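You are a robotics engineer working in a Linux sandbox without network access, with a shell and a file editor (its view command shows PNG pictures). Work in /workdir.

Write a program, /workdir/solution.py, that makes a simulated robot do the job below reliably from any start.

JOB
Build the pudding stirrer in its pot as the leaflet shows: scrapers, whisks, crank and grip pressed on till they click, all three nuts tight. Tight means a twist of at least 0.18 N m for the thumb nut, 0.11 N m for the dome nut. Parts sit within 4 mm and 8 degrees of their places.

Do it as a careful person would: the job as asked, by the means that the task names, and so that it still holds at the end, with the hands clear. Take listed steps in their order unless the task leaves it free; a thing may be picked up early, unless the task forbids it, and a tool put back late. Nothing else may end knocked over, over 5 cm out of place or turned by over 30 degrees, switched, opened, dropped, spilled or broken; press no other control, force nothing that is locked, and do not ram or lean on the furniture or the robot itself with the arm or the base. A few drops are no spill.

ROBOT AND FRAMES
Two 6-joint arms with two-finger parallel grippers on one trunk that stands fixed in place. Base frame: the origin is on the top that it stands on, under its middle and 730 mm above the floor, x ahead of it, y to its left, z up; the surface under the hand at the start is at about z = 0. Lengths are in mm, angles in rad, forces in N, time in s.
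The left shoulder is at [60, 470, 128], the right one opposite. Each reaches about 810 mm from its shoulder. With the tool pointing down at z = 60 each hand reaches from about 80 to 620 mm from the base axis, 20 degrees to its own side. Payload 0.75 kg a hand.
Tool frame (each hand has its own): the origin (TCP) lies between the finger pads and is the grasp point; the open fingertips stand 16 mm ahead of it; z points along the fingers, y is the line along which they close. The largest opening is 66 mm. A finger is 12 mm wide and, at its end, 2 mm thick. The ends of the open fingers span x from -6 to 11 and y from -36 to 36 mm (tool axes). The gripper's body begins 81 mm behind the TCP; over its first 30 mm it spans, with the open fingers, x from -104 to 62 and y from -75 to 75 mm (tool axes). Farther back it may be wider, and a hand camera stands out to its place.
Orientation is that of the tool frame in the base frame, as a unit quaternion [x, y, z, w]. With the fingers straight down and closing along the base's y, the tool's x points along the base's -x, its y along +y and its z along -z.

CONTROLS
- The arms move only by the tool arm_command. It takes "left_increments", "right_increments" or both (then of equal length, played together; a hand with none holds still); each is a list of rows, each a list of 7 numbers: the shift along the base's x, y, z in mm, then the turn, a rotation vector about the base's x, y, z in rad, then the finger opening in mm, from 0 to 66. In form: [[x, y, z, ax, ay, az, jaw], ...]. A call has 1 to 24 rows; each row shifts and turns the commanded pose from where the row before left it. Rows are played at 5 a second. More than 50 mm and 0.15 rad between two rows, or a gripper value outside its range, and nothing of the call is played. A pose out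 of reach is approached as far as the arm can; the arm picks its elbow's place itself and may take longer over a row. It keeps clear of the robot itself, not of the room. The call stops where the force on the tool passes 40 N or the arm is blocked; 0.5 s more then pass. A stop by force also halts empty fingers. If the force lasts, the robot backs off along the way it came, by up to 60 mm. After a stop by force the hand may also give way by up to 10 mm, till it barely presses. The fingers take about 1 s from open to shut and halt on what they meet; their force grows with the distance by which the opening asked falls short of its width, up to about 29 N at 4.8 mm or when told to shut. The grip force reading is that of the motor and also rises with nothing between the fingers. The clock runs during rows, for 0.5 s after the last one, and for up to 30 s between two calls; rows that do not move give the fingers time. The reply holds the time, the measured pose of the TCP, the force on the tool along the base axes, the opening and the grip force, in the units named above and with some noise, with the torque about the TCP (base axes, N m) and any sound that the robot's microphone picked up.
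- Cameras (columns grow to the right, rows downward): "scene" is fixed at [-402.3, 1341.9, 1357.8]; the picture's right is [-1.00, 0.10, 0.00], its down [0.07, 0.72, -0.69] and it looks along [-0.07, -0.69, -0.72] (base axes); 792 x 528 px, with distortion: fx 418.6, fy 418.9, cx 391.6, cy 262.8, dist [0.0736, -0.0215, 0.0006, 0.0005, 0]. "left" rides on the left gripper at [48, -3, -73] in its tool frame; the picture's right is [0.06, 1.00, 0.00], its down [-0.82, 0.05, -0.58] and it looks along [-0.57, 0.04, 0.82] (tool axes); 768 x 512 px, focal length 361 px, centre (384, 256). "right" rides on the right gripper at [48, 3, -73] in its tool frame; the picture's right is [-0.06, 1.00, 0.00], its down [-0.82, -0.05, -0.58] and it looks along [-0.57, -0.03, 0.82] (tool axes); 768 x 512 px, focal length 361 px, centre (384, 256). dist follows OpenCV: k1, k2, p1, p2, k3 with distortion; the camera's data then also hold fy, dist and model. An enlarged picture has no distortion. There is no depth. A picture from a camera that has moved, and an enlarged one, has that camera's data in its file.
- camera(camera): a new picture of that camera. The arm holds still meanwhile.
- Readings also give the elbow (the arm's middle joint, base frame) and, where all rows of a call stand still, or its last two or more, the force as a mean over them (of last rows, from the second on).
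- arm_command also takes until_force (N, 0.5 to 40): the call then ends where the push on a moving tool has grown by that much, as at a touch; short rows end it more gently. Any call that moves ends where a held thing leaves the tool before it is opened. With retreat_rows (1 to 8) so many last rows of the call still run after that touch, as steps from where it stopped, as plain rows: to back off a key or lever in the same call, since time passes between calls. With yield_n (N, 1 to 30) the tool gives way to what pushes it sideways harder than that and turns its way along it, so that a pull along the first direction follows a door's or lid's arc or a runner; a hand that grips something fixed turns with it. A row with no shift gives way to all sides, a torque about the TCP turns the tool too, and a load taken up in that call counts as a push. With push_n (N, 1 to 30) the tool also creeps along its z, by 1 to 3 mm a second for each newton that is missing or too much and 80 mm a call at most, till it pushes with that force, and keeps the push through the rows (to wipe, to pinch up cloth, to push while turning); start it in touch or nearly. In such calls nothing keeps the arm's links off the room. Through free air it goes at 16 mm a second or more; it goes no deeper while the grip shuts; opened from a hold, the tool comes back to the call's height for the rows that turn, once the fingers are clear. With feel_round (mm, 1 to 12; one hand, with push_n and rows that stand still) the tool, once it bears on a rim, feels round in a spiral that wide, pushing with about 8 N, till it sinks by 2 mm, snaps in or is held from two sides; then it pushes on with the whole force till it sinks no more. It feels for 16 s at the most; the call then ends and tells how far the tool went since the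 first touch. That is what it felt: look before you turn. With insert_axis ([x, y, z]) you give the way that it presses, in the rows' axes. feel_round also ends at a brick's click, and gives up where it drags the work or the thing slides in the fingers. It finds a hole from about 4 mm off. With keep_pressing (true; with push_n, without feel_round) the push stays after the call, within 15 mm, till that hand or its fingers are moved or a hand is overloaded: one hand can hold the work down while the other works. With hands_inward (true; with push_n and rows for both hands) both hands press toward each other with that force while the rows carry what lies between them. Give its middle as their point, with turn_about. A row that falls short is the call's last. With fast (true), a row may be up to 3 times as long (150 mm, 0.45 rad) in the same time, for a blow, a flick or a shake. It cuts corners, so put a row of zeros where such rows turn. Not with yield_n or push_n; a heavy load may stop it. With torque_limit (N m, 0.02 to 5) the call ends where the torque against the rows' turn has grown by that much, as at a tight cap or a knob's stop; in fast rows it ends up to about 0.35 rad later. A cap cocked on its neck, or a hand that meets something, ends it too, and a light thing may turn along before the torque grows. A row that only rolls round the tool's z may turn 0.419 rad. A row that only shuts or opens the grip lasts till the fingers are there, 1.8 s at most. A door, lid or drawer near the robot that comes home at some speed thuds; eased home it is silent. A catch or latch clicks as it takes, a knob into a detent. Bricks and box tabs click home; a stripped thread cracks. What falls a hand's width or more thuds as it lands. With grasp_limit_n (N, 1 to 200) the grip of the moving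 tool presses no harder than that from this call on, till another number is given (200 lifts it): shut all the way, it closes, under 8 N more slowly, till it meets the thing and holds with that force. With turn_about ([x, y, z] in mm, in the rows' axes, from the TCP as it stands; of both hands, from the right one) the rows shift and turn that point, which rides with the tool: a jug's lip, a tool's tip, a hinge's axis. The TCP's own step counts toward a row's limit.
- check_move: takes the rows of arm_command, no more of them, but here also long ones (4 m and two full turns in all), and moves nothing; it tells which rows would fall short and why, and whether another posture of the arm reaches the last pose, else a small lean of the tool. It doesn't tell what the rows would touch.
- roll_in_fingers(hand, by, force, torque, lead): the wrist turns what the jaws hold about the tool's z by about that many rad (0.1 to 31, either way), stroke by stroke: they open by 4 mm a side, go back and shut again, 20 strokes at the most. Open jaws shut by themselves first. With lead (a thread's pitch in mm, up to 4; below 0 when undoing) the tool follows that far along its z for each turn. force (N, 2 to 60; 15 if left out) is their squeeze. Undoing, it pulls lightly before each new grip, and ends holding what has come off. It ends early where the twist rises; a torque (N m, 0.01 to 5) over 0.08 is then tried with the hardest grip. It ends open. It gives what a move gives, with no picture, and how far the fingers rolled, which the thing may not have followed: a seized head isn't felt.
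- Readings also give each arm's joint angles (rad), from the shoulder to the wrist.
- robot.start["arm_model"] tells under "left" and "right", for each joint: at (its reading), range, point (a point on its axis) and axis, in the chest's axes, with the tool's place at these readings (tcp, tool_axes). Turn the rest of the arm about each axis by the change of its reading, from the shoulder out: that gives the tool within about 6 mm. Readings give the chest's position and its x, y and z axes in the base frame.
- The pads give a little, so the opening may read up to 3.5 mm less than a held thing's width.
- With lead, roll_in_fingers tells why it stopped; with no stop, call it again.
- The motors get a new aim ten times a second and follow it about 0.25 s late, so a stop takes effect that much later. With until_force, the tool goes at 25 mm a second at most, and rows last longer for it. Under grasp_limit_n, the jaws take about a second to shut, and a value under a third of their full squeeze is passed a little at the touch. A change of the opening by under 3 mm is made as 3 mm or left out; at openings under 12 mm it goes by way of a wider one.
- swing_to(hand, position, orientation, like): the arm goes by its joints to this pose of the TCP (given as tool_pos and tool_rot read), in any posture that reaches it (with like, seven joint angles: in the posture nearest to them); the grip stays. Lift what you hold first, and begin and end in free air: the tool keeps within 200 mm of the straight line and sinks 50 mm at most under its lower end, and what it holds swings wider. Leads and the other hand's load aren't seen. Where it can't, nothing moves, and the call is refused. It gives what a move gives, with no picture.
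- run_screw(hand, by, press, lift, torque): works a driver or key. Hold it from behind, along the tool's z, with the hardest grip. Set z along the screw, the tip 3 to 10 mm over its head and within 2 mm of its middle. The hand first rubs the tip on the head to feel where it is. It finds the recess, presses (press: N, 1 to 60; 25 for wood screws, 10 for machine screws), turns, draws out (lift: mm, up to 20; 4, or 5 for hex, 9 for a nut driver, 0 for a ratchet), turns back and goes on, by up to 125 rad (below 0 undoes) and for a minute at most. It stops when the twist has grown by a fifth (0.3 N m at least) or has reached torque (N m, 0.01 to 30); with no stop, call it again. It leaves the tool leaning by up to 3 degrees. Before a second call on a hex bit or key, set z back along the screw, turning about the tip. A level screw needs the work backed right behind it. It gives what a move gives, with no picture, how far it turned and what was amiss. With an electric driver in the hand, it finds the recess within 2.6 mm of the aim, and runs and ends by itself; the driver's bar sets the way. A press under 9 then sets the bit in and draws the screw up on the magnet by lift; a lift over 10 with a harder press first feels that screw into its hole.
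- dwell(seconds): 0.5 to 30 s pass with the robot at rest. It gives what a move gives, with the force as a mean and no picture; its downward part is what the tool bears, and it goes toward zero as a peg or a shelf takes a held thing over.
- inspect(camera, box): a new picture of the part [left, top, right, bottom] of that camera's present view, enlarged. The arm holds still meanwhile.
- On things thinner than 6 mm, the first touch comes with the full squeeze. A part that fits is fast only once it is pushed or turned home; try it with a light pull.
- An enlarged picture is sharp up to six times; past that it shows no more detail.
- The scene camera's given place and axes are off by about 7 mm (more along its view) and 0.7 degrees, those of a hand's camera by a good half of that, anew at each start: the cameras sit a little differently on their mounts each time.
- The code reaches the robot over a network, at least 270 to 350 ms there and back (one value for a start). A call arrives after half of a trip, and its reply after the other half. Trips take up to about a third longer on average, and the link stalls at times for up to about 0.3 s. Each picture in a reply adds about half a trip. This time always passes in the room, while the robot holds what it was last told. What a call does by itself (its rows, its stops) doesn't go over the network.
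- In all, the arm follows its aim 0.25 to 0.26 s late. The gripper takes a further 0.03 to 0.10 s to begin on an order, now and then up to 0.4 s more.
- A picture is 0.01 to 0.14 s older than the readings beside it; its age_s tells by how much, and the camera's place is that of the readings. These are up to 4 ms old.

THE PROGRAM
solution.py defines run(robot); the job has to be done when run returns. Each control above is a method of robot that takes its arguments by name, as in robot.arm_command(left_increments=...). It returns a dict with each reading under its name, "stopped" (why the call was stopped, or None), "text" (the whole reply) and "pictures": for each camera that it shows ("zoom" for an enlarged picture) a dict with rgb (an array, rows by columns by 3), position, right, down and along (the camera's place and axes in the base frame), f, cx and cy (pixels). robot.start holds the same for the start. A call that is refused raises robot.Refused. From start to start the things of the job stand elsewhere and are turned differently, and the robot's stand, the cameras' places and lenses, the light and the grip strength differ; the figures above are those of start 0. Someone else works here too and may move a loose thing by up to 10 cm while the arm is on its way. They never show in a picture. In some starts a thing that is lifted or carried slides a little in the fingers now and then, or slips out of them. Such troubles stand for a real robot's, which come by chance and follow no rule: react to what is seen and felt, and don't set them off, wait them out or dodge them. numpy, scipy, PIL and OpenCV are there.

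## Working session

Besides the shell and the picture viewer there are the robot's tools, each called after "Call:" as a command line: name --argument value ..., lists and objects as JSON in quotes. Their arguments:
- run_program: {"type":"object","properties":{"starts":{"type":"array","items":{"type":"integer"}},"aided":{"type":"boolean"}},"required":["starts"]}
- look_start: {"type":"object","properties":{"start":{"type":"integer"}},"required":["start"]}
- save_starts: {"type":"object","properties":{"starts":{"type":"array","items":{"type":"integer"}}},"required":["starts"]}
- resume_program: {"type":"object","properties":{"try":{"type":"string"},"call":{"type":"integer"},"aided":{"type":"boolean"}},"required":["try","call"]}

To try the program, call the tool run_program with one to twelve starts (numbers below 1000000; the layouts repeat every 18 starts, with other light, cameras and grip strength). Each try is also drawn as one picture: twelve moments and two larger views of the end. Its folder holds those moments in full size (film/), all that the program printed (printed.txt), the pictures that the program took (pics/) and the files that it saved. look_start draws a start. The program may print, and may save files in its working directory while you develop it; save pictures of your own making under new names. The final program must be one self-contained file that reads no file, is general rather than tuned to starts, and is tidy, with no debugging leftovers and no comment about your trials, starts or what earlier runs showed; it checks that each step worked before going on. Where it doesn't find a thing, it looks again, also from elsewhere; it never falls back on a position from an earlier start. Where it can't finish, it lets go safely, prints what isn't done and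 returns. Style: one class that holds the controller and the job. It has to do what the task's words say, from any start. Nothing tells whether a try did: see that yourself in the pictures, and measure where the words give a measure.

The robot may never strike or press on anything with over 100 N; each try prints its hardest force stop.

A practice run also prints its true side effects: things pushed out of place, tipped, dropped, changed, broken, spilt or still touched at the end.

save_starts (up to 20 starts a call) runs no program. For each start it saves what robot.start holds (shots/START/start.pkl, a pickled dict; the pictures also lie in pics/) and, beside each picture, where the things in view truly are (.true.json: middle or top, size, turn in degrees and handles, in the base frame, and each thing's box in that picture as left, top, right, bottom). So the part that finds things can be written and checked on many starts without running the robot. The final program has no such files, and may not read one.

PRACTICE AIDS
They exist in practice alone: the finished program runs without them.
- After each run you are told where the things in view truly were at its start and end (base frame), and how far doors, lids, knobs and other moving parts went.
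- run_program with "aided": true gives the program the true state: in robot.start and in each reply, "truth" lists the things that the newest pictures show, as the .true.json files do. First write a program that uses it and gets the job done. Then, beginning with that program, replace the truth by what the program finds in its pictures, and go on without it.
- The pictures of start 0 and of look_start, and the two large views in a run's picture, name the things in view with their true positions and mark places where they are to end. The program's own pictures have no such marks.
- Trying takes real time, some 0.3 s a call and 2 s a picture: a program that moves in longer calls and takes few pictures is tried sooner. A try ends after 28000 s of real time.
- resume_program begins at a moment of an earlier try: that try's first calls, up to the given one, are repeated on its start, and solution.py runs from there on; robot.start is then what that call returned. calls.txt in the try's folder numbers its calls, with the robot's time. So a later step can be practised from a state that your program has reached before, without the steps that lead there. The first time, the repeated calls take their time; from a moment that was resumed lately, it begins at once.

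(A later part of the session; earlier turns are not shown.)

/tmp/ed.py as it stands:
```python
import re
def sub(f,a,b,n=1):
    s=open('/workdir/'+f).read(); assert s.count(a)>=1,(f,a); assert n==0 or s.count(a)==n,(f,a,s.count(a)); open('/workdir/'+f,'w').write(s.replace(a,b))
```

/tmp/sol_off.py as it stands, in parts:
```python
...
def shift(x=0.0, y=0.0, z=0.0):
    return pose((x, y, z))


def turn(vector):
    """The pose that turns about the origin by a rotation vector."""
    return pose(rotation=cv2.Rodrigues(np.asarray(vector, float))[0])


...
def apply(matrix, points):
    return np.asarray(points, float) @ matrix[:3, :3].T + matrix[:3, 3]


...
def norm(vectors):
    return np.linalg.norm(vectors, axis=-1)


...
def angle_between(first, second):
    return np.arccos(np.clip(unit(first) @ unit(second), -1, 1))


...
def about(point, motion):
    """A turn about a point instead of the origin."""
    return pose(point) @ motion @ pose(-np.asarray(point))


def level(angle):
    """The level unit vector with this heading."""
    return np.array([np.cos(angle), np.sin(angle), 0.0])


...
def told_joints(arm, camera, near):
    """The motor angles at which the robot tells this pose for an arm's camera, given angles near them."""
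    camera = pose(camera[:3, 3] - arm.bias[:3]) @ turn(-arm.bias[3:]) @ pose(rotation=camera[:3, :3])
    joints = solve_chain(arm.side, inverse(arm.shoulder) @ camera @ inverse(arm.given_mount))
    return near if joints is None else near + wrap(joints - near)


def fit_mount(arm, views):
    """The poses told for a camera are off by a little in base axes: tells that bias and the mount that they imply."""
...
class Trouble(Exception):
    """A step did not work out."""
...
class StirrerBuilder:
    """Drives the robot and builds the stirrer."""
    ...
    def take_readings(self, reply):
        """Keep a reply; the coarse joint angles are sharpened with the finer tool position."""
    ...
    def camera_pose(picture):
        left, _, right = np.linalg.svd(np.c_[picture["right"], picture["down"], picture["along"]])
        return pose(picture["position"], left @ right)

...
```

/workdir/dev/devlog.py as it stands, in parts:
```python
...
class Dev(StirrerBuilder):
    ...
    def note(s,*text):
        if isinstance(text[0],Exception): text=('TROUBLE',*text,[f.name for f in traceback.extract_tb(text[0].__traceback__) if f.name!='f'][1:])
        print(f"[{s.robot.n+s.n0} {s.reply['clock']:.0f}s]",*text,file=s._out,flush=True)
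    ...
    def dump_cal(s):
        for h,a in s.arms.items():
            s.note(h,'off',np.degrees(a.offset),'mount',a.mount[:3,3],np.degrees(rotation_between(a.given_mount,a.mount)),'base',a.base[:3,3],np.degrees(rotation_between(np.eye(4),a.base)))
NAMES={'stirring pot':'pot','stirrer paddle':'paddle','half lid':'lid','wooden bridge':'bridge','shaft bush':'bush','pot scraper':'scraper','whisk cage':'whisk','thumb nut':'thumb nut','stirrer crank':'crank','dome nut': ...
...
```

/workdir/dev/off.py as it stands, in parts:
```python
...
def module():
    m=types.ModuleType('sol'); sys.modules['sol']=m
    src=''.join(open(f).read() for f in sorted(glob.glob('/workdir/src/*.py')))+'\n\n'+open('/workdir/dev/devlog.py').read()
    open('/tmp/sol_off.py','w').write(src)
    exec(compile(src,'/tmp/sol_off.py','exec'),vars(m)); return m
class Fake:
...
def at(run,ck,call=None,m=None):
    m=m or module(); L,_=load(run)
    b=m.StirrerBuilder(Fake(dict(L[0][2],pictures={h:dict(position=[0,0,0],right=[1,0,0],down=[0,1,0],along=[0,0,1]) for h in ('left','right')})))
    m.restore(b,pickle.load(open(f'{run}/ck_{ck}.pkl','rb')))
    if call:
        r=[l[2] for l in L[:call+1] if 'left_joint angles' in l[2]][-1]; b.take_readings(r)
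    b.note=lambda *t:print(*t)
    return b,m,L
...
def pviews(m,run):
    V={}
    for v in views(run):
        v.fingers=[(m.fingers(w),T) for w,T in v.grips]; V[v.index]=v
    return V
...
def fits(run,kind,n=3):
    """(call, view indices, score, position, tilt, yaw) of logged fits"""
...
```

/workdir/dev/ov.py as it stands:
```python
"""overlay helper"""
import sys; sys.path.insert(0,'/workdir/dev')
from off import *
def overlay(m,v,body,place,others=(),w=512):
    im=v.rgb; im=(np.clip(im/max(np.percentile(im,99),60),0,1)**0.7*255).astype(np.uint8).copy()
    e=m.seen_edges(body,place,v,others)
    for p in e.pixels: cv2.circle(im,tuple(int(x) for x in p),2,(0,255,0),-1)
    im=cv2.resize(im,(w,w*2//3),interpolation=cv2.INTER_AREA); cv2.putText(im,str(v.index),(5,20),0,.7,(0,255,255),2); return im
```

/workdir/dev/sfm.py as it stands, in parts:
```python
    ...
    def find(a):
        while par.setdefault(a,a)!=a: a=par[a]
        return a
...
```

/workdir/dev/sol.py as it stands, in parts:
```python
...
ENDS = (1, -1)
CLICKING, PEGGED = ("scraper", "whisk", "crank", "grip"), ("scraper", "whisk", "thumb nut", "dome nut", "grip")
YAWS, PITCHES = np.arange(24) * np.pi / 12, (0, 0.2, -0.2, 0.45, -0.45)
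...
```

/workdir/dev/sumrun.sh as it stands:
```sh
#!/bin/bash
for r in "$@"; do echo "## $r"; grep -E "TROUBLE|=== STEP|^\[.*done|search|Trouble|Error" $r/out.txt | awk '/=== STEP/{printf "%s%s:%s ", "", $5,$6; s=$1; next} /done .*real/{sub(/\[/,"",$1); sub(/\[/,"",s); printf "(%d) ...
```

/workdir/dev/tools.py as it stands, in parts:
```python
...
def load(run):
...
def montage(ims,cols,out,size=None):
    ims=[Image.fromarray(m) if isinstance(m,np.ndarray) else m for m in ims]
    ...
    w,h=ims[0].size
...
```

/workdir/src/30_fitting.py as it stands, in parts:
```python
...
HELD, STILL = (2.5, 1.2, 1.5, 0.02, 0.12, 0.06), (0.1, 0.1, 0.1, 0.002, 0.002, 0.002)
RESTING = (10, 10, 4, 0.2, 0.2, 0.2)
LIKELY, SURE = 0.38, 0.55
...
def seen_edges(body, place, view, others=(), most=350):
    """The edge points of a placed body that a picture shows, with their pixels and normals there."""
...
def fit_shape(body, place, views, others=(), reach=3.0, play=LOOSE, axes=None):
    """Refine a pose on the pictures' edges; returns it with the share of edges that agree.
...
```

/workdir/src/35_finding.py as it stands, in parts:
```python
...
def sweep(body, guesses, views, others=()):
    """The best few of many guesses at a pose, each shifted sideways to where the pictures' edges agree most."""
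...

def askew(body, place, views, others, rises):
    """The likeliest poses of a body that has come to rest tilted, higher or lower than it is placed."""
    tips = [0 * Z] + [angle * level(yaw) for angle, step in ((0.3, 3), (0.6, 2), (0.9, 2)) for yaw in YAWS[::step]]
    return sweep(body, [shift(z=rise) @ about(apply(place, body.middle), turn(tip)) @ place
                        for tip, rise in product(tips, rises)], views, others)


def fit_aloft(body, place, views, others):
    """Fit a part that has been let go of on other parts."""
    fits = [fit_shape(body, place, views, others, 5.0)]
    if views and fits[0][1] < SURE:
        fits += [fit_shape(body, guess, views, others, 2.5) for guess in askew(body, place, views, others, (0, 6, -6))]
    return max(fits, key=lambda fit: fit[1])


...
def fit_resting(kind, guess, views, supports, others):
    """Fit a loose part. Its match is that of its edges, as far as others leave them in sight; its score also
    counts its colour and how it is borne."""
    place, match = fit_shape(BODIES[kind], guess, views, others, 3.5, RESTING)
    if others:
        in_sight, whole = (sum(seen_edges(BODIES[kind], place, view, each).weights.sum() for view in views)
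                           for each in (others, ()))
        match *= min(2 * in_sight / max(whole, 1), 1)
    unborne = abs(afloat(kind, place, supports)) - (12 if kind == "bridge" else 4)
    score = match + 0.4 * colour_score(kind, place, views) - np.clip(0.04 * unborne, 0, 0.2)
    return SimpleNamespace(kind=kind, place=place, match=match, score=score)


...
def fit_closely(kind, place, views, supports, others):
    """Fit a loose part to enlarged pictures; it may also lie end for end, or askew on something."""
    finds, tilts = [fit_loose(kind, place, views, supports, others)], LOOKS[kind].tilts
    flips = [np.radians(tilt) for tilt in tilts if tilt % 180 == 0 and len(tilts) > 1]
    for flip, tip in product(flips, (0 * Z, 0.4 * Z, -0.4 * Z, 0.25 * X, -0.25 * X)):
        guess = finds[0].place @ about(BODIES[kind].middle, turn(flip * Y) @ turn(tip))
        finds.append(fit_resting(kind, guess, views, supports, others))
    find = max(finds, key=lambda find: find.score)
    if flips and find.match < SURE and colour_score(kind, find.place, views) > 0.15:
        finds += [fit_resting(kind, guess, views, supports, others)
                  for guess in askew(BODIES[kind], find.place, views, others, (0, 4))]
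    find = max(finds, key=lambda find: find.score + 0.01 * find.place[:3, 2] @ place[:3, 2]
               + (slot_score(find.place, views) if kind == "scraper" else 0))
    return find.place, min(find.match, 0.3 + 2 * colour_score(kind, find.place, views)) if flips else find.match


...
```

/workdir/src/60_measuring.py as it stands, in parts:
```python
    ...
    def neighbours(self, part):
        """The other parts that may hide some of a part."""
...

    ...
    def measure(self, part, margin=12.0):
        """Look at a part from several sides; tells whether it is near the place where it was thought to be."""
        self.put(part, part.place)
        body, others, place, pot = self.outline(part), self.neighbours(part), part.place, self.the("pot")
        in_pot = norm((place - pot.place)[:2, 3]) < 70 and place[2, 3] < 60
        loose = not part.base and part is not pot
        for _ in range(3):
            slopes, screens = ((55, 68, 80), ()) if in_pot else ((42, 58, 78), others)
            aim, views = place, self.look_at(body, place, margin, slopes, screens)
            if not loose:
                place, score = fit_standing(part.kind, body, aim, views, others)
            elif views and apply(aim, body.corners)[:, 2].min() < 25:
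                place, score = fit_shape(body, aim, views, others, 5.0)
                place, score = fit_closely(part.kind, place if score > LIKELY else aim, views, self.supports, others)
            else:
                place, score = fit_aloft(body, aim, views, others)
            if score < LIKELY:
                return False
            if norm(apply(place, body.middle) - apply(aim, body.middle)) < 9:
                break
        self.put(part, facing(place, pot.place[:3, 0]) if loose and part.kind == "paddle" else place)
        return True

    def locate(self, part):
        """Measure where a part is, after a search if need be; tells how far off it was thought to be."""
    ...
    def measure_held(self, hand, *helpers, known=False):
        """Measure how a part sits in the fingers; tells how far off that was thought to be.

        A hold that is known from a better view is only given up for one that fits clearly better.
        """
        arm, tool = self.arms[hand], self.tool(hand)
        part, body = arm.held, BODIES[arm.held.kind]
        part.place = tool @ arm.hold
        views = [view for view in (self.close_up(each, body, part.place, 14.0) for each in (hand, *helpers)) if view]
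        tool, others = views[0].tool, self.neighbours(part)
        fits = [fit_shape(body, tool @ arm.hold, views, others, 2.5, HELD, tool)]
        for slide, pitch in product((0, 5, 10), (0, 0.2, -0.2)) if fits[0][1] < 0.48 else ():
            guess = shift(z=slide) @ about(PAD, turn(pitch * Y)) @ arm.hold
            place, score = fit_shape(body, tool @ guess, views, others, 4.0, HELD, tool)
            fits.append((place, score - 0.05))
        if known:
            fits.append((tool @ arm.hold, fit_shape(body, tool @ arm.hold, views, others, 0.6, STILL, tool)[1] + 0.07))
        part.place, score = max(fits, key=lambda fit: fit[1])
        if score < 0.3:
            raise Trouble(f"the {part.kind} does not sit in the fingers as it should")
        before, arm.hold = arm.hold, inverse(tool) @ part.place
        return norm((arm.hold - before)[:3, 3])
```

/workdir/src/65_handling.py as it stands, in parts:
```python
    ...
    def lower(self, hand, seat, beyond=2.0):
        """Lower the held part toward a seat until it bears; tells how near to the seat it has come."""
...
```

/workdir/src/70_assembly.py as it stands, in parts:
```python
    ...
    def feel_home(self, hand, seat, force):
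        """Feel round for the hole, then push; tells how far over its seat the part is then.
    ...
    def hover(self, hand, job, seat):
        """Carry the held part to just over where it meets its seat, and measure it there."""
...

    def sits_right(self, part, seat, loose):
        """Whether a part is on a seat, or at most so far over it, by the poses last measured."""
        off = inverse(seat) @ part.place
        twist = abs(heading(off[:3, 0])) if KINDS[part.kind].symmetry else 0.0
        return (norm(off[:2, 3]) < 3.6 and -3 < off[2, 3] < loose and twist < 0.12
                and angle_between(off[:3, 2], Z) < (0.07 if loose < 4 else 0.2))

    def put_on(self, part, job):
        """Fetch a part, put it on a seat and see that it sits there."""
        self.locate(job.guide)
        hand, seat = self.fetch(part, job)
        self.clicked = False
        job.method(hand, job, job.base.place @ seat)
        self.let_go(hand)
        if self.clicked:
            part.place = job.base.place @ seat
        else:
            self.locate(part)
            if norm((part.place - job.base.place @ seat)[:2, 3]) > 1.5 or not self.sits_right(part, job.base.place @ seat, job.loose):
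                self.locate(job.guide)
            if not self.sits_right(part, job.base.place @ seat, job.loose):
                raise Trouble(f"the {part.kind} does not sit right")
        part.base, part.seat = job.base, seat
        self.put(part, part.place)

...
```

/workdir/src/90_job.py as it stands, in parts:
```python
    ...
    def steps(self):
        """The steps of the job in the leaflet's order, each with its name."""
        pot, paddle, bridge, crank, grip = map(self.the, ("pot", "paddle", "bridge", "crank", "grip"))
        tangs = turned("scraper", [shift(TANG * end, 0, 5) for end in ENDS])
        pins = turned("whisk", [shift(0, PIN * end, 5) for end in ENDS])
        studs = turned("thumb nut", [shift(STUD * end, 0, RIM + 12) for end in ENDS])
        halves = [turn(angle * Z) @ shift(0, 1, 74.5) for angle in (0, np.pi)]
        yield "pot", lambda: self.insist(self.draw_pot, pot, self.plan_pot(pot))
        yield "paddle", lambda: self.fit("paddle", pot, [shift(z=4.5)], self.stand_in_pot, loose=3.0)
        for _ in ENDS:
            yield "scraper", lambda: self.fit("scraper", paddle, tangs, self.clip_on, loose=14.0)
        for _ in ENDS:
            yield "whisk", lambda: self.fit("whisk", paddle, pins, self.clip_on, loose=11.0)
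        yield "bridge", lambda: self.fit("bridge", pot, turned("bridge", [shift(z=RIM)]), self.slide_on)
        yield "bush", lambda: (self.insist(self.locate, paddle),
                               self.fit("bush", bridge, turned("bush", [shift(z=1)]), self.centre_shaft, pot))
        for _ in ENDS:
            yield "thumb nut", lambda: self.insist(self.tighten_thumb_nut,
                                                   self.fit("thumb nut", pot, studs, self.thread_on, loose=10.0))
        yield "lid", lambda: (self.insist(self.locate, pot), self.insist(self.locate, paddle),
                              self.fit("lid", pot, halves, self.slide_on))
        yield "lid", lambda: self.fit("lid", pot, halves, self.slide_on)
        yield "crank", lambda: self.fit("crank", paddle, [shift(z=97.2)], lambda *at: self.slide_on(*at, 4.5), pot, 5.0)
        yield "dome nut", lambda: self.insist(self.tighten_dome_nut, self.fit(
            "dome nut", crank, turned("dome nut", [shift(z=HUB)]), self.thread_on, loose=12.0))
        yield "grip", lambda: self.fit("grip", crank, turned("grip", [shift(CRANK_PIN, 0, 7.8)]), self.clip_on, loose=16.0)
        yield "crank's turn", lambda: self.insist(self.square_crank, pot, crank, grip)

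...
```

```bash
cd /workdir && cat > /tmp/e1.py <<'EOF'
import sys; sys.path.insert(0,'/tmp')
from ed import sub
sub('src/30_fitting.py','''RESTING = (10, 10, 4, 0.2, 0.2, 0.2)''','''RESTING, SLIPPED = (10, 10, 4, 0.2, 0.2, 0.2), (3, 2, 3, 0.15, 0.25, 0.1)''')
sub('src/60_measuring.py','''            place, score = fit_shape(body, tool @ guess, views, others, 4.0, HELD, tool)
            fits.append((place, score - 0.05))''','''            for play, doubt in ((HELD, 0.05), (SLIPPED, 0.12)):
                place, score = fit_shape(body, tool @ guess, views, others, 4.0, play, tool)
                fits.append((place, score - doubt))''')
sub('src/35_finding.py','''def askew(body, place, views, others, rises):
    """The likeliest poses of a body that has come to rest tilted, higher or lower than it is placed."""
    tips = [0 * Z] + [angle * level(yaw) for angle, step in ((0.3, 3), (0.6, 2), (0.9, 2)) for yaw in YAWS[::step]]
''','''def in_sight(body, place, views, others):
    """What a match counts for: less than 1 where other bodies would hide over half of a body's edges."""
    left, whole = (sum(seen_edges(body, place, view, each).weights.sum() for view in views) for each in (others, ()))
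    return min(2 * left / max(whole, 1), 1)


def askew(body, place, views, others, rises, most):
    """The likeliest poses of a body that has come to rest tilted, higher or lower than it is placed."""
    tips = [angle * level(yaw) for angle in np.arange(0, most, 0.3)
            for yaw in np.linspace(0, 2 * np.pi, int(20 * np.sin(angle)) + 1, endpoint=False)]
''')
sub('src/35_finding.py','''        fits += [fit_shape(body, guess, views, others, 2.5) for guess in askew(body, place, views, others, (0, 6, -6))]
    return max(fits, key=lambda fit: fit[1])''','''        fits += [fit_shape(body, guess, views, others, 2.5)
                 for guess in askew(body, place, views, others, (0, 6, -6, -14), 1.0)]
    return max(((place, match * in_sight(body, place, views, others)) for place, match in fits), key=lambda fit: fit[1])''')
sub('src/35_finding.py','''    if others:
        in_sight, whole = (sum(seen_edges(BODIES[kind], place, view, each).weights.sum() for view in views)
                           for each in (others, ()))
        match *= min(2 * in_sight / max(whole, 1), 1)
''','''    match *= in_sight(BODIES[kind], place, views, others) if others else 1
''')
sub('src/35_finding.py','''askew(BODIES[kind], find.place, views, others, (0, 4))]''','''askew(BODIES[kind], find.place, views, others, (0, 4), np.pi)]''')
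EOF
python3 /tmp/e1.py && cat > /tmp/c.py <<'EOF'
import sys; sys.path.insert(0,'/workdir/dev')
from ov import *
import time
m=module(); np.set_printoptions(precision=1,suppress=True,linewidth=200); ims=[]
def rep(name,kind,p,sc,vs,others,t):
    global ims
    print(name,round(sc,2),p[:3,3],'tilt',np.degrees(m.angle_between(p[:3,2],m.Z)).round(),'%.1fs'%(time.time()-t)); ims+=[overlay(m,v,m.BODIES[kind],p,others) for v in vs]
run='runs/043_start7'; b,_,L=at(run,'s10',m=m); V=pviews(m,run); q=[p for p in b.parts if p.kind=='lid'][0]
q.place=m.shift(161.5,38.5,78)@m.turn(1.6*m.Z); vs=[V[i] for i in (254,255,256)]; t=time.time(); rep('lid','lid',*m.fit_aloft(m.BODIES['lid'],q.place,vs,b.neighbours(q)),vs,b.neighbours(q),t)
print([ (x['name'],x['centre'],x['tilt'],x['yaw']) for x in V[256].truth if 'lid' in x['name'] or 'pot' in x['name']], b.the('pot').place[:3,3])
run='runs/043_start146'; b,_,L=at(run,'s9',m=m); V=pviews(m,run); q=[p for p in b.parts if p.kind=='thumb nut' and not p.base][0]
q.place=m.shift(238.8,-127,95.2); vs=[V[i] for i in (209,210,211)]; t=time.time(); rep('nut','thumb nut',*m.fit_aloft(m.BODIES['thumb nut'],q.place,vs,b.neighbours(q)),vs,b.neighbours(q),t)
print([ (x['name'],x['centre'],x['tilt'],x['yaw']) for x in V[211].truth if 'thumb' in x['name'] or 'ing pot' in x['name']], b.the('pot').place[:3,3])
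run='runs/043_start16'; b,_,L=at(run,'s13',m=m); V=pviews(m,run); q=b.the('dome nut')
vs=[V[i] for i in (287,288,289)]; t=time.time(); rep('dome','dome nut',*m.fit_closely('dome nut',q.place,vs,b.supports,b.neighbours(q)),vs,b.neighbours(q),t)
print([ (x['name'],x['centre'],x['tilt'],x['yaw']) for x in V[289].truth if 'dome' in x['name']])
montage(ims,3,'pics/m1.png')
EOF
python3 /tmp/c.py
```

```text
lid 0.31 [168.8  30.9  99.1] tilt 17.0 2.2s
[('stirring pot', [166.0, 39.0, 52.0], 0, -89.0), ('half lid', [420.0, -174.0, 22.0], 0, 0.0), ('half lid', [120.0, 26.0, 89.0], 30, 102.0), ('pot scraper', [167.0, 99.0, 38.0], 0, -88.0), ('pot scraper', [170.0, -21.0, 38.0], 0, -89.0)] [168.9  38.4   3.8]
nut 0.42 [ 243.4 -125.5   92.1] tilt 3.0 1.0s
[('stirring pot', [220.0, -19.0, 52.0], 0, -83.0), ('thumb nut', [208.0, 84.0, 99.0], 0, -105.0), ('thumb nut', [231.0, -123.0, 105.0], 0, -19.0)] [245.9 -19.9   1. ]
dome 0.81 [ 369.5 -339.7    7.1] tilt 31.0 1.7s
[('dome nut', [371.0, -345.0, 15.0], 31, 7.0)]
```

```bash
cd /workdir && cat > /tmp/e2.py <<'EOF'
import sys; sys.path.insert(0,'/tmp')
from ed import sub
sub('src/35_finding.py','''def askew(body, place, views, others, rises, most):
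    """The likeliest poses of a body that has come to rest tilted, higher or lower than it is placed."""
    tips = [angle * level(yaw) for angle in np.arange(0, most, 0.3)
            for yaw in np.linspace(0, 2 * np.pi, int(20 * np.sin(angle)) + 1, endpoint=False)]
    return sweep(body, [shift(z=rise) @ about(apply(place, body.middle), turn(tip)) @ place
                        for tip, rise in product(tips, rises)], views, others)
''','''def askew(kind, place, views, others, rises, most):
    """The likeliest poses of a part that has come to rest tilted, higher or lower than it is placed."""
    body, twists = BODIES[kind], (0, 0.17, -0.17) if KINDS[kind].symmetry else (0,)
    tips = [angle * level(yaw) for angle in np.arange(0, most, 0.28)
            for yaw in np.linspace(0, 2 * np.pi, int(22 * np.sin(angle)) + 1, endpoint=False)]
    return sweep(body, [shift(z=rise) @ about(apply(place, body.middle), turn(tip) @ turn(twist * Z)) @ place
                        for tip, twist, rise in product(tips, twists, rises)], views, others)
''')
sub('src/35_finding.py','''def fit_aloft(body, place, views, others):
    """Fit a part that has been let go of on other parts."""
    fits = [fit_shape(body, place, views, others, 5.0)]
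''','''def fit_aloft(kind, place, views, others):
    """Fit a part that has been let go of on other parts."""
    body = BODIES[kind]
    fits = [fit_shape(body, place, views, others, 5.0)]
''')
sub('src/35_finding.py','askew(body, place, views, others, (0, 6, -6, -14), 1.0)','askew(kind, place, views, others, (0, 6, -6), 0.9)')
sub('src/35_finding.py','askew(BODIES[kind], find.place,','askew(kind, find.place,')
sub('src/60_measuring.py','fit_aloft(body, aim','fit_aloft(part.kind, aim')
EOF
python3 /tmp/e2.py; sed -i "s/m.fit_aloft(m.BODIES\['lid'\]/m.fit_aloft('lid'/; s/m.fit_aloft(m.BODIES\['thumb nut'\]/m.fit_aloft('thumb nut'/" /tmp/c.py; python3 /tmp/c.py
```

```text
lid 0.73 [169.2  37.8 106.3] tilt 30.0 4.1s
[('stirring pot', [166.0, 39.0, 52.0], 0, -89.0), ('half lid', [420.0, -174.0, 22.0], 0, 0.0), ('half lid', [120.0, 26.0, 89.0], 30, 102.0), ('pot scraper', [167.0, 99.0, 38.0], 0, -88.0), ('pot scraper', [170.0, -21.0, 38.0], 0, -89.0)] [168.9  38.4   3.8]
nut 0.7 [ 236.9 -122.4   97.8] tilt 1.0 0.8s
[('stirring pot', [220.0, -19.0, 52.0], 0, -83.0), ('thumb nut', [208.0, 84.0, 99.0], 0, -105.0), ('thumb nut', [231.0, -123.0, 105.0], 0, -19.0)] [245.9 -19.9   1. ]
dome 0.68 [ 369.9 -339.9    6.7] tilt 29.0 1.7s
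[('dome nut', [371.0, -345.0, 15.0], 31, 7.0)]
```

```bash
cd /workdir && cat > /tmp/e3.py <<'EOF'
import sys; sys.path.insert(0,'/tmp')
from ed import sub
sub('src/70_assembly.py','''            self.locate(part)
            if norm((part.place - job.base.place @ seat)[:2, 3]) > 1.5 or not self.sits_right(part, job.base.place @ seat, job.loose):
                self.locate(job.guide)
            if not self.sits_right(part, job.base.place @ seat, job.loose):
                raise Trouble(f"the {part.kind} does not sit right")
''','''            self.check_seat(part, job, seat)
''')
sub('src/70_assembly.py','''    def put_on(self, part, job):
''','''    def check_seat(self, part, job, seat):
        """See that a part sits on its seat; where it seems not to, its base may have been moved along with it."""
        aim, found = job.base.place @ seat, self.measure(part)
        if found and norm((part.place - aim)[:2, 3]) < 1.5 and self.sits_right(part, aim, job.loose):
            return
        self.locate(job.guide)
        before, aim = aim, job.base.place @ seat
        if not found:
            part.place = shift(*(aim - before)[:2, 3]) @ part.place
        if not found or not self.sits_right(part, aim, job.loose):
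            self.locate(part)
            if not self.sits_right(part, aim, job.loose):
                raise Trouble(f"the {part.kind} does not sit right")

    def put_on(self, part, job):
''')
sub('src/70_assembly.py','''    def sits_right(self, part, seat, loose):
''','''    def lay_on_rim(self, hand, job, seat):
        """Lay the held lid on the pot. Let go of on the bridge's edge, it would tip in, so it is looked at first."""
        self.hover(hand, job, seat)
        if 2.5 < self.lower(hand, seat) < 8:
            self.feel_home(hand, seat, 8)
        self.measure_held(hand, known=True)
        if not self.sits_right(self.arms[hand].held, seat, 4.5):
            raise Trouble("the lid does not go down onto the rim")

    def sits_right(self, part, seat, loose):
''')
sub('src/90_job.py','halves, self.slide_on)','halves, self.lay_on_rim)',2)
sub('dev/devlog.py',"s.note(h,'off',","s.note(h,'bias',a.bias*[1,1,1,1000,1000,1000],'given',a.given_mount[:3,3],'off',")
EOF
python3 /tmp/e3.py && python3 build.py dev/full.py && cat > /tmp/c2.py <<'EOF'
import sys; sys.path.insert(0,'/workdir/dev')
from off import *
m=module(); np.set_printoptions(precision=2,suppress=True,linewidth=200)
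for run in ('runs/043_start7','runs/043_start146','runs/043_start16'):
    L,_=load(run); st=L[0][2]
    b=m.StirrerBuilder(Fake(st)); V={h:[] for h in m.HANDS}
    for n,kw,r,tag in L[1:200]:
        if tag=='full': break
        if 'left_joint angles' in r: b.take_readings(r)
        if n=='camera':
            h=kw['camera']; V[h].append(m.SimpleNamespace(read=b.arms[h].joints,told=b.camera_pose(r['pictures'][h])))
    for h in m.HANDS:
        a=b.arms[h]; g0=a.given_mount; a.bias,a.given_mount=m.fit_mount(a,V[h][-12:])
        d=np.array([m.told_joints(a,v.told,v.read)-v.read for v in V[h]])*1000
        print(run,h,len(V[h]),a.bias*[1,1,1,1000,1000,1000],g0[:3,3],a.given_mount[:3,3],np.abs(d).mean(0))
EOF
python3 /tmp/c2.py
```

```text
runs/043_start7 left 14 [ 0.61 -0.61 -1.68  0.02 -2.24 -0.12] [ 47.22  -3.28 -71.69] [ 47.84  -2.93 -73.31] [0.6  0.44 0.58 0.47 0.68 0.87]
runs/043_start7 right 12 [ 1.64 -0.27 -0.04 -0.57 -2.45 -0.19] [ 46.06   2.85 -72.98] [ 47.76   2.83 -73.08] [0.62 0.52 0.47 0.47 0.46 0.66]
runs/043_start146 left 14 [ 0.21  0.31 -1.    0.21  0.28 -0.09] [ 47.32  -2.63 -71.84] [ 47.73  -2.73 -73.01] [0.36 0.65 1.26 0.63 0.96 0.47]
runs/043_start146 right 12 [-0.02  1.22 -0.11 -0.05  0.6  -0.01] [ 47.8    4.08 -72.95] [ 47.83   2.93 -73.19] [0.64 0.44 0.55 0.8  0.62 1.06]
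runs/043_start16 left 14 [-0.69  0.38 -1.73 -0.03 -1.83  1.03] [ 48.32  -2.76 -71.36] [ 47.83  -2.87 -73.16] [0.46 0.5  0.88 0.6  0.47 0.99]
runs/043_start16 right 12 [-1.82 -0.57 -0.07  0.23 -1.23  0.96] [ 49.44   2.34 -73.01] [ 47.71   2.91 -72.97] [0.52 0.56 0.91 0.39 0.77 0.77]
```

Call:
run_program --starts '[7,146,198,199,201,202,207,209]' --aided true

```text
start 7: the program ran to its end; ended at 2845 s after 1270 calls; force stops 0; side effects: none; picture: runs/045_start7/film.png
truly, at the start (base frame, mm): stirring pot middle [381.0, 106.0, 52.0], turned -88.0 degrees; stirrer paddle middle [435.0, 390.0, 71.0], turned -45.0 degrees; half lid middle [420.0, -174.0, 22.0], turned 0.0 degrees; half lid middle [420.0, -272.0, 22.0], turned 0.0 degrees; wooden bridge middle [365.0, -90.0, 24.0], turned 0.0 degrees; shaft bush middle [224.0, -322.0, 21.0], turned 170.0 degrees; pot scraper middle [167.0, 322.0, 7.0], turned -6.0 degrees; whisk cage middle [330.0, 410.0, 41.0], turned -90.0 degrees; thumb nut middle [330.0, 330.0, 17.0], turned -90.0 degrees; pot scraper middle [177.0, 253.0, 7.0], turned 102.0 degrees; whisk cage middle [261.0, 532.0, 27.0], turned -163.0 degrees; thumb nut middle [206.0, 565.0, 7.0], turned 172.0 degrees; stirrer crank middle [295.0, -188.0, 27.0], turned -90.0 degrees; dome nut middle [377.0, -371.0, 10.0], turned 58.0 degrees; wooden grip middle [161.0, -113.0, 12.0], turned -122.0 degrees; bridge board middle [365.0, -190.0, 9.0], turned -90.0 degrees
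truly, at the end (base frame, mm): stirring pot middle [171.0, 39.0, 52.0], turned -88.0 degrees; stirrer paddle middle [172.0, 39.0, 66.0], turned -87.0 degrees; half lid middle [224.0, 42.0, 86.0], turned -87.0 degrees; half lid middle [118.0, 37.0, 86.0], turned 92.0 degrees; wooden bridge middle [170.0, 39.0, 86.0], turned 92.0 degrees; shaft bush middle [171.0, 38.0, 92.0], turned -113.0 degrees; whisk cage middle [218.0, 41.0, 41.0], turned -92.0 degrees; thumb nut middle [167.0, 143.0, 99.0], turned -177.0 degrees; pot scraper middle [175.0, -21.0, 38.0], turned 93.0 degrees; thumb nut middle [176.0, -65.0, 99.0], turned -133.0 degrees; stirrer crank middle [173.0, 11.0, 119.0], turned -87.0 degrees; dome nut middle [172.0, 39.0, 127.0], turned 112.0 degrees; wooden grip middle [175.0, -20.0, 132.0], turned -126.0 degrees; paddle board middle [365.0, 410.0, 5.0], turned -90.0 degrees; bridge board middle [365.0, -190.0, 9.0], turned -90.0 degrees

start 146: the program ran to its end; ended at 2721 s after 1259 calls; force stops 0; side effects: none; picture: runs/045_start146/film.png
truly, at the start (base frame, mm): stirring pot middle [365.0, -85.0, 52.0], turned -90.0 degrees; stirrer paddle middle [435.0, 190.0, 71.0], turned -45.0 degrees; half lid middle [420.0, -374.0, 22.0], turned 0.0 degrees; half lid middle [489.0, -479.0, 22.0], turned -174.0 degrees; wooden bridge middle [365.0, -290.0, 24.0], turned 0.0 degrees; shaft bush middle [360.0, -556.0, 11.0], turned -142.0 degrees; pot scraper middle [357.0, 384.0, 7.0], turned 65.0 degrees; whisk cage middle [330.0, 210.0, 41.0], turned -90.0 degrees; thumb nut middle [330.0, 130.0, 17.0], turned -90.0 degrees; pot scraper middle [226.0, 55.0, 12.0], turned 161.0 degrees; whisk cage middle [151.0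, 116.0, 17.0], turned -34.0 degrees; thumb nut middle [191.0, 315.0, 7.0], turned -173.0 degrees; stirrer crank middle [295.0, -388.0, 27.0], turned -90.0 degrees; dome nut middle [440.0, -560.0, 10.0], turned 76.0 degrees; wooden grip middle [243.0, -498.0, 23.0], turned 119.0 degrees; paddle board middle [365.0, 210.0, 5.0], turned -90.0 degrees
truly, at the end (base frame, mm): stirring pot middle [237.0, -21.0, 52.0], turned -92.0 degrees; stirrer paddle middle [238.0, -21.0, 66.0], turned -93.0 degrees; half lid middle [185.0, -20.0, 86.0], turned 88.0 degrees; half lid middle [291.0, -23.0, 86.0], turned -92.0 degrees; wooden bridge middle [236.0, -21.0, 86.0], turned 88.0 degrees; shaft bush middle [237.0, -21.0, 92.0], turned -71.0 degrees; pot scraper middle [235.0, -81.0, 38.0], turned 87.0 degrees; whisk cage middle [192.0, -19.0, 41.0], turned -48.0 degrees; thumb nut middle [241.0, 83.0, 99.0], turned -116.0 degrees; pot scraper middle [241.0, 39.0, 38.0], turned 87.0 degrees; whisk cage middle [284.0, -23.0, 41.0], turned 15.0 degrees; thumb nut middle [234.0, -125.0, 99.0], turned -174.0 degrees; stirrer crank middle [237.0, -49.0, 119.0], turned -92.0 degrees; dome nut middle [238.0, -21.0, 127.0], turned 139.0 degrees; wooden grip middle [236.0, -80.0, 132.0], turned -21.0 degrees; bridge board middle [365.0, -390.0, 9.0], turned -90.0 degrees

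start 198: the program ran to its end; ended at 3005 s after 1273 calls; force stops 0; side effects: none; picture: runs/045_start198/film.png
truly, at the start (base frame, mm): stirring pot middle [405.0, 119.0, 52.0], turned -88.0 degrees; stirrer paddle middle [435.0, 390.0, 71.0], turned -45.0 degrees; half lid middle [424.0, -177.0, 22.0], turned 0.0 degrees; half lid middle [494.0, -340.0, 21.0], turned 131.0 degrees; wooden bridge middle [370.0, -92.0, 24.0], turned 0.0 degrees; shaft bush middle [314.0, -388.0, 11.0], turned -147.0 degrees; pot scraper middle [240.0, 444.0, 17.0], turned -31.0 degrees; whisk cage middle [330.0, 410.0, 41.0], turned -90.0 degrees; thumb nut middle [330.0, 330.0, 17.0], turned -90.0 degrees; pot scraper middle [227.0, 253.0, 7.0], turned -103.0 degrees; whisk cage middle [295.0, 540.0, 27.0], turned -5.0 degrees; thumb nut middle [248.0, 306.0, 17.0], turned -25.0 degrees; stirrer crank middle [299.0, -190.0, 27.0], turned -90.0 degrees; dome nut middle [181.0, -313.0, 10.0], turned 26.0 degrees; wooden grip middle [379.0, -319.0, 22.0], turned 104.0 degrees; paddle board middle [365.0, 410.0, 5.0], turned -90.0 degrees
truly, at the end (base frame, mm): stirring pot middle [180.0, 43.0, 52.0], turned -88.0 degrees; stirrer paddle middle [182.0, 44.0, 66.0], turned -90.0 degrees; half lid middle [232.0, 46.0, 86.0], turned -88.0 degrees; half lid middle [126.0, 41.0, 86.0], turned 92.0 degrees; wooden bridge middle [181.0, 44.0, 86.0], turned 92.0 degrees; shaft bush middle [182.0, 44.0, 92.0], turned 5.0 degrees; thumb nut middle [176.0, 147.0, 99.0], turned 124.0 degrees; whisk cage middle [136.0, 44.0, 41.0], turned 8.0 degrees; thumb nut middle [183.0, -61.0, 99.0], turned -40.0 degrees; stirrer crank middle [182.0, 16.0,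 119.0], turned -90.0 degrees; dome nut middle [182.0, 44.0, 127.0], turned -89.0 degrees; wooden grip middle [183.0, -15.0, 132.0], turned -91.0 degrees; paddle board middle [365.0, 410.0, 5.0], turned -90.0 degrees; bridge board middle [369.0, -192.0, 9.0], turned -90.0 degrees

start 199: the program ran to its end; ended at 2989 s after 1336 calls; force stops 0; side effects: none; picture: runs/045_start199/film.png
truly, at the start (base frame, mm): stirring pot middle [365.0, 115.0, 52.0], turned -90.0 degrees; stirrer paddle middle [435.0, 390.0, 71.0], turned -45.0 degrees; half lid middle [414.0, -162.0, 22.0], turned 1.0 degrees; half lid middle [449.0, -313.0, 22.0], turned -82.0 degrees; wooden bridge middle [357.0, -78.0, 24.0], turned 1.0 degrees; pot scraper middle [252.0, 476.0, 17.0], turned -36.0 degrees; whisk cage middle [330.0, 410.0, 41.0], turned -90.0 degrees; thumb nut middle [291.0, 342.0, 17.0], turned 35.0 degrees; pot scraper middle [283.0, 299.0, 17.0], turned 156.0 degrees; whisk cage middle [324.0, 563.0, 17.0], turned 31.0 degrees; thumb nut middle [160.0, 261.0, 7.0], turned -101.0 degrees; stirrer crank middle [289.0, -178.0, 27.0], turned -89.0 degrees; dome nut middle [169.0, -296.0, 10.0], turned 179.0 degrees; wooden grip middle [631.0, -236.0, 12.0], turned -21.0 degrees; bridge board middle [359.0, -178.0, 9.0], turned -89.0 degrees; paddle board middle [365.0, 410.0, 5.0], turned -90.0 degrees
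truly, at the end (base frame, mm): stirring pot middle [170.0, 49.0, 52.0], turned -91.0 degrees; stirrer paddle middle [171.0, 48.0, 66.0], turned -92.0 degrees; half lid middle [223.0, 49.0, 86.0], turned -91.0 degrees; half lid middle [117.0, 50.0, 86.0], turned 89.0 degrees; wooden bridge middle [169.0, 48.0, 86.0], turned 89.0 degrees; shaft bush middle [170.0, 48.0, 92.0], turned -103.0 degrees; whisk cage middle [217.0, 47.0, 41.0], turned -70.0 degrees; thumb nut middle [172.0, 153.0, 99.0], turned -94.0 degrees; whisk cage middle [125.0, 50.0, 41.0], turned 64.0 degrees; thumb nut middle [169.0, -55.0, 99.0], turned 58.0 degrees; stirrer crank middle [170.0, 20.0, 119.0], turned -92.0 degrees; dome nut middle [171.0, 48.0, 127.0], turned -70.0 degrees; wooden grip middle [169.0, -11.0, 132.0], turned 87.0 degrees; paddle board middle [365.0, 410.0, 5.0], turned -90.0 degrees; bridge board middle [359.0, -178.0, 9.0], turned -89.0 degrees

start 201: the program ran to its end; ended at 2873 s after 1266 calls; force stops 0; side effects: none; picture: runs/045_start201/film.png
truly, at the start (base frame, mm): stirring pot middle [365.0, -35.0, 52.0], turned -90.0 degrees; stirrer paddle middle [435.0, 240.0, 71.0], turned -45.0 degrees; half lid middle [420.0, -324.0, 22.0], turned 0.0 degrees; half lid middle [420.0, -422.0, 22.0], turned 0.0 degrees; wooden bridge middle [365.0, -240.0, 24.0], turned 0.0 degrees; shaft bush middle [335.0, -528.0, 11.0], turned -107.0 degrees; pot scraper middle [493.0, 58.0, 7.0], turned 112.0 degrees; whisk cage middle [330.0, 260.0, 41.0], turned -90.0 degrees; thumb nut middle [330.0, 180.0, 17.0], turned -90.0 degrees; pot scraper middle [342.0, 400.0, 14.0], turned 167.0 degrees; whisk cage middle [175.0, 172.0,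 17.0], turned -147.0 degrees; thumb nut middle [313.0, 438.0, 7.0], turned -9.0 degrees; stirrer crank middle [295.0, -338.0, 27.0], turned -90.0 degrees; dome nut middle [253.0, -287.0, 20.0], turned 145.0 degrees; wooden grip middle [419.0, -491.0, 18.0], turned -46.0 degrees; bridge board middle [365.0, -340.0, 9.0], turned -90.0 degrees
truly, at the end (base frame, mm): stirring pot middle [198.0, -14.0, 52.0], turned -86.0 degrees; stirrer paddle middle [199.0, -13.0, 66.0], turned -88.0 degrees; half lid middle [145.0, -18.0, 86.0], turned 94.0 degrees; half lid middle [250.0, -10.0, 86.0], turned -86.0 degrees; wooden bridge middle [197.0, -13.0, 86.0], turned 94.0 degrees; shaft bush middle [198.0, -13.0, 92.0], turned -65.0 degrees; pot scraper middle [197.0, 47.0, 38.0], turned -89.0 degrees; whisk cage middle [153.0, -14.0, 41.0], turned -47.0 degrees; thumb nut middle [190.0, 90.0, 99.0], turned -142.0 degrees; pot scraper middle [200.0, -73.0, 38.0], turned 91.0 degrees; whisk cage middle [245.0, -12.0, 41.0], turned 52.0 degrees; thumb nut middle [205.0, -117.0, 99.0], turned -3.0 degrees; stirrer crank middle [199.0, -41.0, 119.0], turned -88.0 degrees; dome nut middle [199.0, -13.0, 127.0], turned -178.0 degrees; wooden grip middle [200.0, -72.0, 132.0], turned -105.0 degrees; bridge board middle [365.0, -340.0, 9.0], turned -90.0 degrees

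start 202: the program ran to its end; ended at 3659 s after 1559 calls; force stops 0; side effects: none; picture: runs/045_start202/film.png
truly, at the start (base frame, mm): stirring pot middle [365.0, 15.0, 52.0], turned -90.0 degrees; stirrer paddle middle [435.0, 290.0, 71.0], turned -45.0 degrees; half lid middle [418.0, -277.0, 22.0], turned 1.0 degrees; half lid middle [409.0, -420.0, 22.0], turned -36.0 degrees; wooden bridge middle [363.0, -194.0, 24.0], turned 1.0 degrees; pot scraper middle [257.0, 437.0, 17.0], turned -4.0 degrees; whisk cage middle [290.0, 349.0, 27.0], turned 33.0 degrees; thumb nut middle [330.0, 230.0, 17.0], turned -90.0 degrees; pot scraper middle [210.0, 171.0, 14.0], turned 178.0 degrees; whisk cage middle [314.0, 475.0, 17.0], turned 62.0 degrees; thumb nut middle [151.0, 200.0, 7.0], turned -124.0 degrees; stirrer crank middle [294.0, -292.0, 27.0], turned -89.0 degrees; dome nut middle [173.0, -413.0, 10.0], turned -164.0 degrees; wooden grip middle [115.0, -254.0, 12.0], turned -160.0 degrees; paddle board middle [365.0, 310.0, 5.0], turned -90.0 degrees; bridge board middle [364.0, -294.0, 9.0], turned -89.0 degrees
truly, at the end (base frame, mm): stirring pot middle [178.0, -29.0, 52.0], turned -91.0 degrees; stirrer paddle middle [178.0, -27.0, 66.0], turned -89.0 degrees; half lid middle [126.0, -29.0, 86.0], turned 89.0 degrees; half lid middle [230.0, -30.0, 86.0], turned -91.0 degrees; wooden bridge middle [177.0, -28.0, 86.0], turned 89.0 degrees; shaft bush middle [177.0, -27.0, 92.0], turned -131.0 degrees; pot scraper middle [179.0, -87.0, 38.0], turned -88.0 degrees; whisk cage middle [132.0, -28.0, 41.0], turned 54.0 degrees; thumb nut middle [180.0, 75.0, 99.0], turned -154.0 degrees; pot scraper middle [177.0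, 33.0, 38.0], turned -88.0 degrees; whisk cage middle [224.0, -26.0, 41.0], turned -161.0 degrees; thumb nut middle [175.0, -133.0, 99.0], turned 33.0 degrees; stirrer crank middle [179.0, -55.0, 119.0], turned -89.0 degrees; dome nut middle [178.0, -27.0, 127.0], turned 95.0 degrees; wooden grip middle [179.0, -86.0, 132.0], turned -2.0 degrees; bridge board middle [364.0, -294.0, 9.0], turned -89.0 degrees

start 207: the program ran to its end; ended at 918 s after 394 calls; force stops 1, the hardest at 40 N; side effects: none; picture: runs/045_start207/film.png
truly, at the start (base frame, mm): stirring pot middle [404.0, 7.0, 52.0], turned -90.0 degrees; stirrer paddle middle [435.0, 290.0, 71.0], turned -45.0 degrees; half lid middle [420.0, -274.0, 22.0], turned 0.0 degrees; half lid middle [507.0, -418.0, 22.0], turned -150.0 degrees; wooden bridge middle [365.0, -190.0, 24.0], turned 0.0 degrees; shaft bush middle [167.0, -397.0, 11.0], turned 96.0 degrees; pot scraper middle [232.0, 476.0, 7.0], turned 12.0 degrees; whisk cage middle [330.0, 310.0, 41.0], turned -90.0 degrees; thumb nut middle [330.0, 230.0, 17.0], turned -90.0 degrees; pot scraper middle [248.0, 273.0, 17.0], turned 80.0 degrees; whisk cage middle [190.0, 422.0, 17.0], turned 142.0 degrees; thumb nut middle [192.0, 246.0, 7.0], turned 66.0 degrees; stirrer crank middle [295.0, -288.0, 27.0], turned -90.0 degrees; dome nut middle [244.0, -416.0, 20.0], turned 102.0 degrees; wooden grip middle [249.0, -245.0, 23.0], turned -27.0 degrees; paddle board middle [365.0, 310.0, 5.0], turned -90.0 degrees
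truly, at the end (base frame, mm): stirring pot middle [220.0, -16.0, 52.0], turned -94.0 degrees; stirrer paddle middle [220.0, -18.0, 66.0], turned -94.0 degrees; half lid middle [420.0, -274.0, 22.0], turned 0.0 degrees; half lid middle [507.0, -418.0, 22.0], turned -150.0 degrees; wooden bridge middle [365.0, -190.0, 24.0], turned 0.0 degrees; shaft bush middle [167.0, -397.0, 11.0], turned 96.0 degrees; pot scraper middle [229.0, 475.0, 7.0], turned 13.0 degrees; whisk cage middle [330.0, 309.0, 41.0], turned -90.0 degrees; thumb nut middle [330.0, 229.0, 17.0], turned -90.0 degrees; pot scraper middle [216.0, -78.0, 38.0], turned 86.0 degrees; whisk cage middle [190.0, 422.0, 17.0], turned 142.0 degrees; thumb nut middle [192.0, 246.0, 7.0], turned 66.0 degrees; stirrer crank middle [295.0, -288.0, 27.0], turned -90.0 degrees; dome nut middle [244.0, -416.0, 20.0], turned 102.0 degrees; wooden grip middle [249.0, -245.0, 23.0], turned -27.0 degrees; paddle board middle [365.0, 309.0, 5.0], turned -90.0 degrees

start 209: the program ran to its end; ended at 3778 s after 1599 calls; force stops 0; side effects: none; picture: runs/045_start209/film.png
truly, at the start (base frame, mm): stirring pot middle [365.0, -85.0, 52.0], turned -90.0 degrees; stirrer paddle middle [435.0, 190.0, 71.0], turned -45.0 degrees; half lid middle [409.0, -374.0, 22.0], turned 1.0 degrees; half lid middle [364.0, -560.0, 20.0], turned 62.0 degrees; wooden bridge middle [353.0, -290.0, 24.0], turned 1.0 degrees; shaft bush middle [218.0, -562.0, 15.0], turned 17.0 degrees; pot scraper middle [183.0, 329.0, 12.0], turned -99.0 degrees; whisk cage middle [330.0, 210.0, 41.0], turned -90.0 degrees; thumb nut middle [330.0, 130.0, 17.0], turned -90.0 degrees; pot scraper middle [334.0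, 359.0, 13.0], turned -33.0 degrees; thumb nut middle [187.0, 46.0, 7.0], turned -89.0 degrees; stirrer crank middle [284.0, -389.0, 27.0], turned -89.0 degrees; dome nut middle [186.0, -317.0, 10.0], turned -153.0 degrees; wooden grip middle [217.0, -483.0, 22.0], turned 7.0 degrees; paddle board middle [365.0, 210.0, 5.0], turned -90.0 degrees; bridge board middle [354.0, -390.0, 9.0], turned -89.0 degrees
truly, at the end (base frame, mm): stirring pot middle [180.0, 0.0, 52.0], turned -91.0 degrees; half lid middle [127.0, 2.0, 86.0], turned 89.0 degrees; half lid middle [233.0, 1.0, 86.0], turned -90.0 degrees; wooden bridge middle [179.0, -1.0, 86.0], turned 89.0 degrees; shaft bush middle [178.0, -1.0, 92.0], turned -177.0 degrees; thumb nut middle [179.0, -104.0, 99.0], turned -110.0 degrees; thumb nut middle [181.0, 104.0, 99.0], turned -28.0 degrees; stirrer crank middle [176.0, -29.0, 119.0], turned -92.0 degrees; dome nut middle [177.0, -1.0, 127.0], turned -100.0 degrees; wooden grip middle [176.0, -60.0, 132.0], turned -59.0 degrees; bridge board middle [354.0, -390.0, 9.0], turned -89.0 degrees; paddle board middle [365.0, 211.0, 5.0], turned -90.0 degrees
```

```bash
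cd /workdir; dev/sumrun.sh runs/045_start*
```

```text
## runs/045_start146
0:pot (47) 1:paddle (52) 2:scraper (56) 3:scraper (54) 4:whisk (56) 5:whisk (41) 6:bridge (38) 7:bush (47) 8:thumb (183) 9:thumb (171) 10:lid (55) 11:lid (43) 12:crank (63) 13:dome (165) 14:grip (58) 15:crank's (36) 
## runs/045_start198
0:pot (26) 1:paddle (44) 2:scraper (53) 3:scraper (58) 4:whisk (54) 5:whisk (42) 6:bridge (49) 7:bush (64) 8:thumb 
   [522 1209s]   search thumb nut -> None  

   [522 1209s] TROUBLE the thumb nut has been moved ['put_on', 'fetch', 'pick', 'arrive']
(184) 9:thumb (167) 10:lid (55) 11:lid (47) 12:crank (73) 13:dome (165) 14:grip (54) 15:crank's (39) 
## runs/045_start199
0:pot (26) 1:paddle (39) 2:scraper (55) 3:scraper (81) 4:whisk 
   [344 791s]   search whisk -> None  
(92) 5:whisk (41) 6:bridge (45) 7:bush (55) 8:thumb (202) 9:thumb (161) 10:lid (59) 11:lid (42) 12:crank (61) 13:dome (175) 14:grip (61) 15:crank's (41) 
## runs/045_start201
0:pot (26) 1:paddle (60) 2:scraper (58) 3:scraper (63) 4:whisk (53) 5:whisk (32) 6:bridge (39) 7:bush 
   [459 1043s] TROUBLE the bush does not go down onto its seat ['put_on', 'centre_shaft', 'slide_down']

   [483 1108s] TROUBLE the bush does not go down onto its seat ['put_on', 'centre_shaft', 'slide_down']
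(112) 8:thumb (163) 9:thumb (163) 10:lid (52) 11:lid (36) 12:crank (62) 13:dome (164) 14:grip (53) 15:crank's (37) 
## runs/045_start202
0:pot (29) 1:paddle (57) 2:scraper (65) 3:scraper (54) 4:whisk (64) 5:whisk (54) 6:bridge (40) 7:bush (76) 8:thumb (156) 9:thumb (175) 10:lid (54) 11:lid 
   [960 2241s]   search lid -> None  

   [960 2241s] TROUBLE the lid has been moved ['put_on', 'fetch', 'pick', 'arrive']

   [999 2343s] TROUBLE the lid does not go down onto the rim ['put_on', 'lay_on_rim']

   [1040 2452s] TROUBLE the lid does not go down onto the rim ['put_on', 'lay_on_rim']
(149) 12:crank (63) 13:dome 
   [1160 2709s] TROUBLE the dome nut has slipped out of the fingers ['put_on', 'fetch', 'pick', 'play', 'order']

   [1188 2777s] TROUBLE the dome nut has slipped out of the fingers ['put_on', 'fetch', 'pick', 'play', 'order']

   [1240 2908s] TROUBLE the dome nut does not go down onto its seat ['put_on', 'thread_on', 'slide_on', 'slide_down']

   [1262 2978s] TROUBLE the dome nut does not go down onto its seat ['put_on', 'thread_on', 'slide_on', 'slide_down']
(328) 14:grip (54) 15:crank's (37) 
## runs/045_start207
0:pot (32) 1:paddle (56) 2:scraper (55) 3:scraper 
   [253 570s] TROUBLE stopped in row 1 (left hand): the force on the tool passed its limit at 40 N (the readings are from after the stop); the commanded pose is now the measured one ['put_on', 'fetch', 'pick', 'close_in', 'set_jaw', 

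   [284 646s] TROUBLE the scraper has slipped out of the fingers ['put_on', 'fetch', 'pick', 'play', 'order']

   [315 727s] TROUBLE the scraper has slipped out of the fingers ['put_on', 'fetch', 'pick', 'play', 'order']

   [353 822s] TROUBLE the scraper has slipped out of the fingers ['put_on', 'fetch', 'pick', 'play', 'order']

   [390 908s] TROUBLE the scraper has slipped out of the fingers ['put_on', 'fetch', 'pick', 'play', 'order']
step();:b.step=k+1; 
       raise Trouble("it went wrong too often")

   <run_path>.Trouble: it went wrong too often

## runs/045_start209

   [262 659s] TROUBLE the grip is nowhere to be seen ['<lambda>', 'search']

   [355 893s]   search grip -> None  21s
0:pot (48) 1:paddle (54) 2:scraper (60) 3:scraper (57) 4:whisk (55) 5:whisk (42) 6:bridge (44) 7:bush (68) 8:thumb (165) 9:thumb (158) 10:lid (61) 11:lid (44) 12:crank (72) 13:dome (163) 14:grip (55) 15:crank's (95) 
## runs/045_start7
0:pot (50) 1:paddle (41) 2:scraper (50) 3:scraper (54) 4:whisk (56) 5:whisk (39) 6:bridge (41) 7:bush (49) 8:thumb (156) 9:thumb (164) 10:lid 
   [849 1953s]   search lid -> None  

   [849 1953s] TROUBLE the lid has been moved ['put_on', 'fetch', 'pick', 'arrive']
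(90) 11:lid (41) 12:crank (70) 13:dome (164) 14:grip (66) 15:crank's (37) 
```

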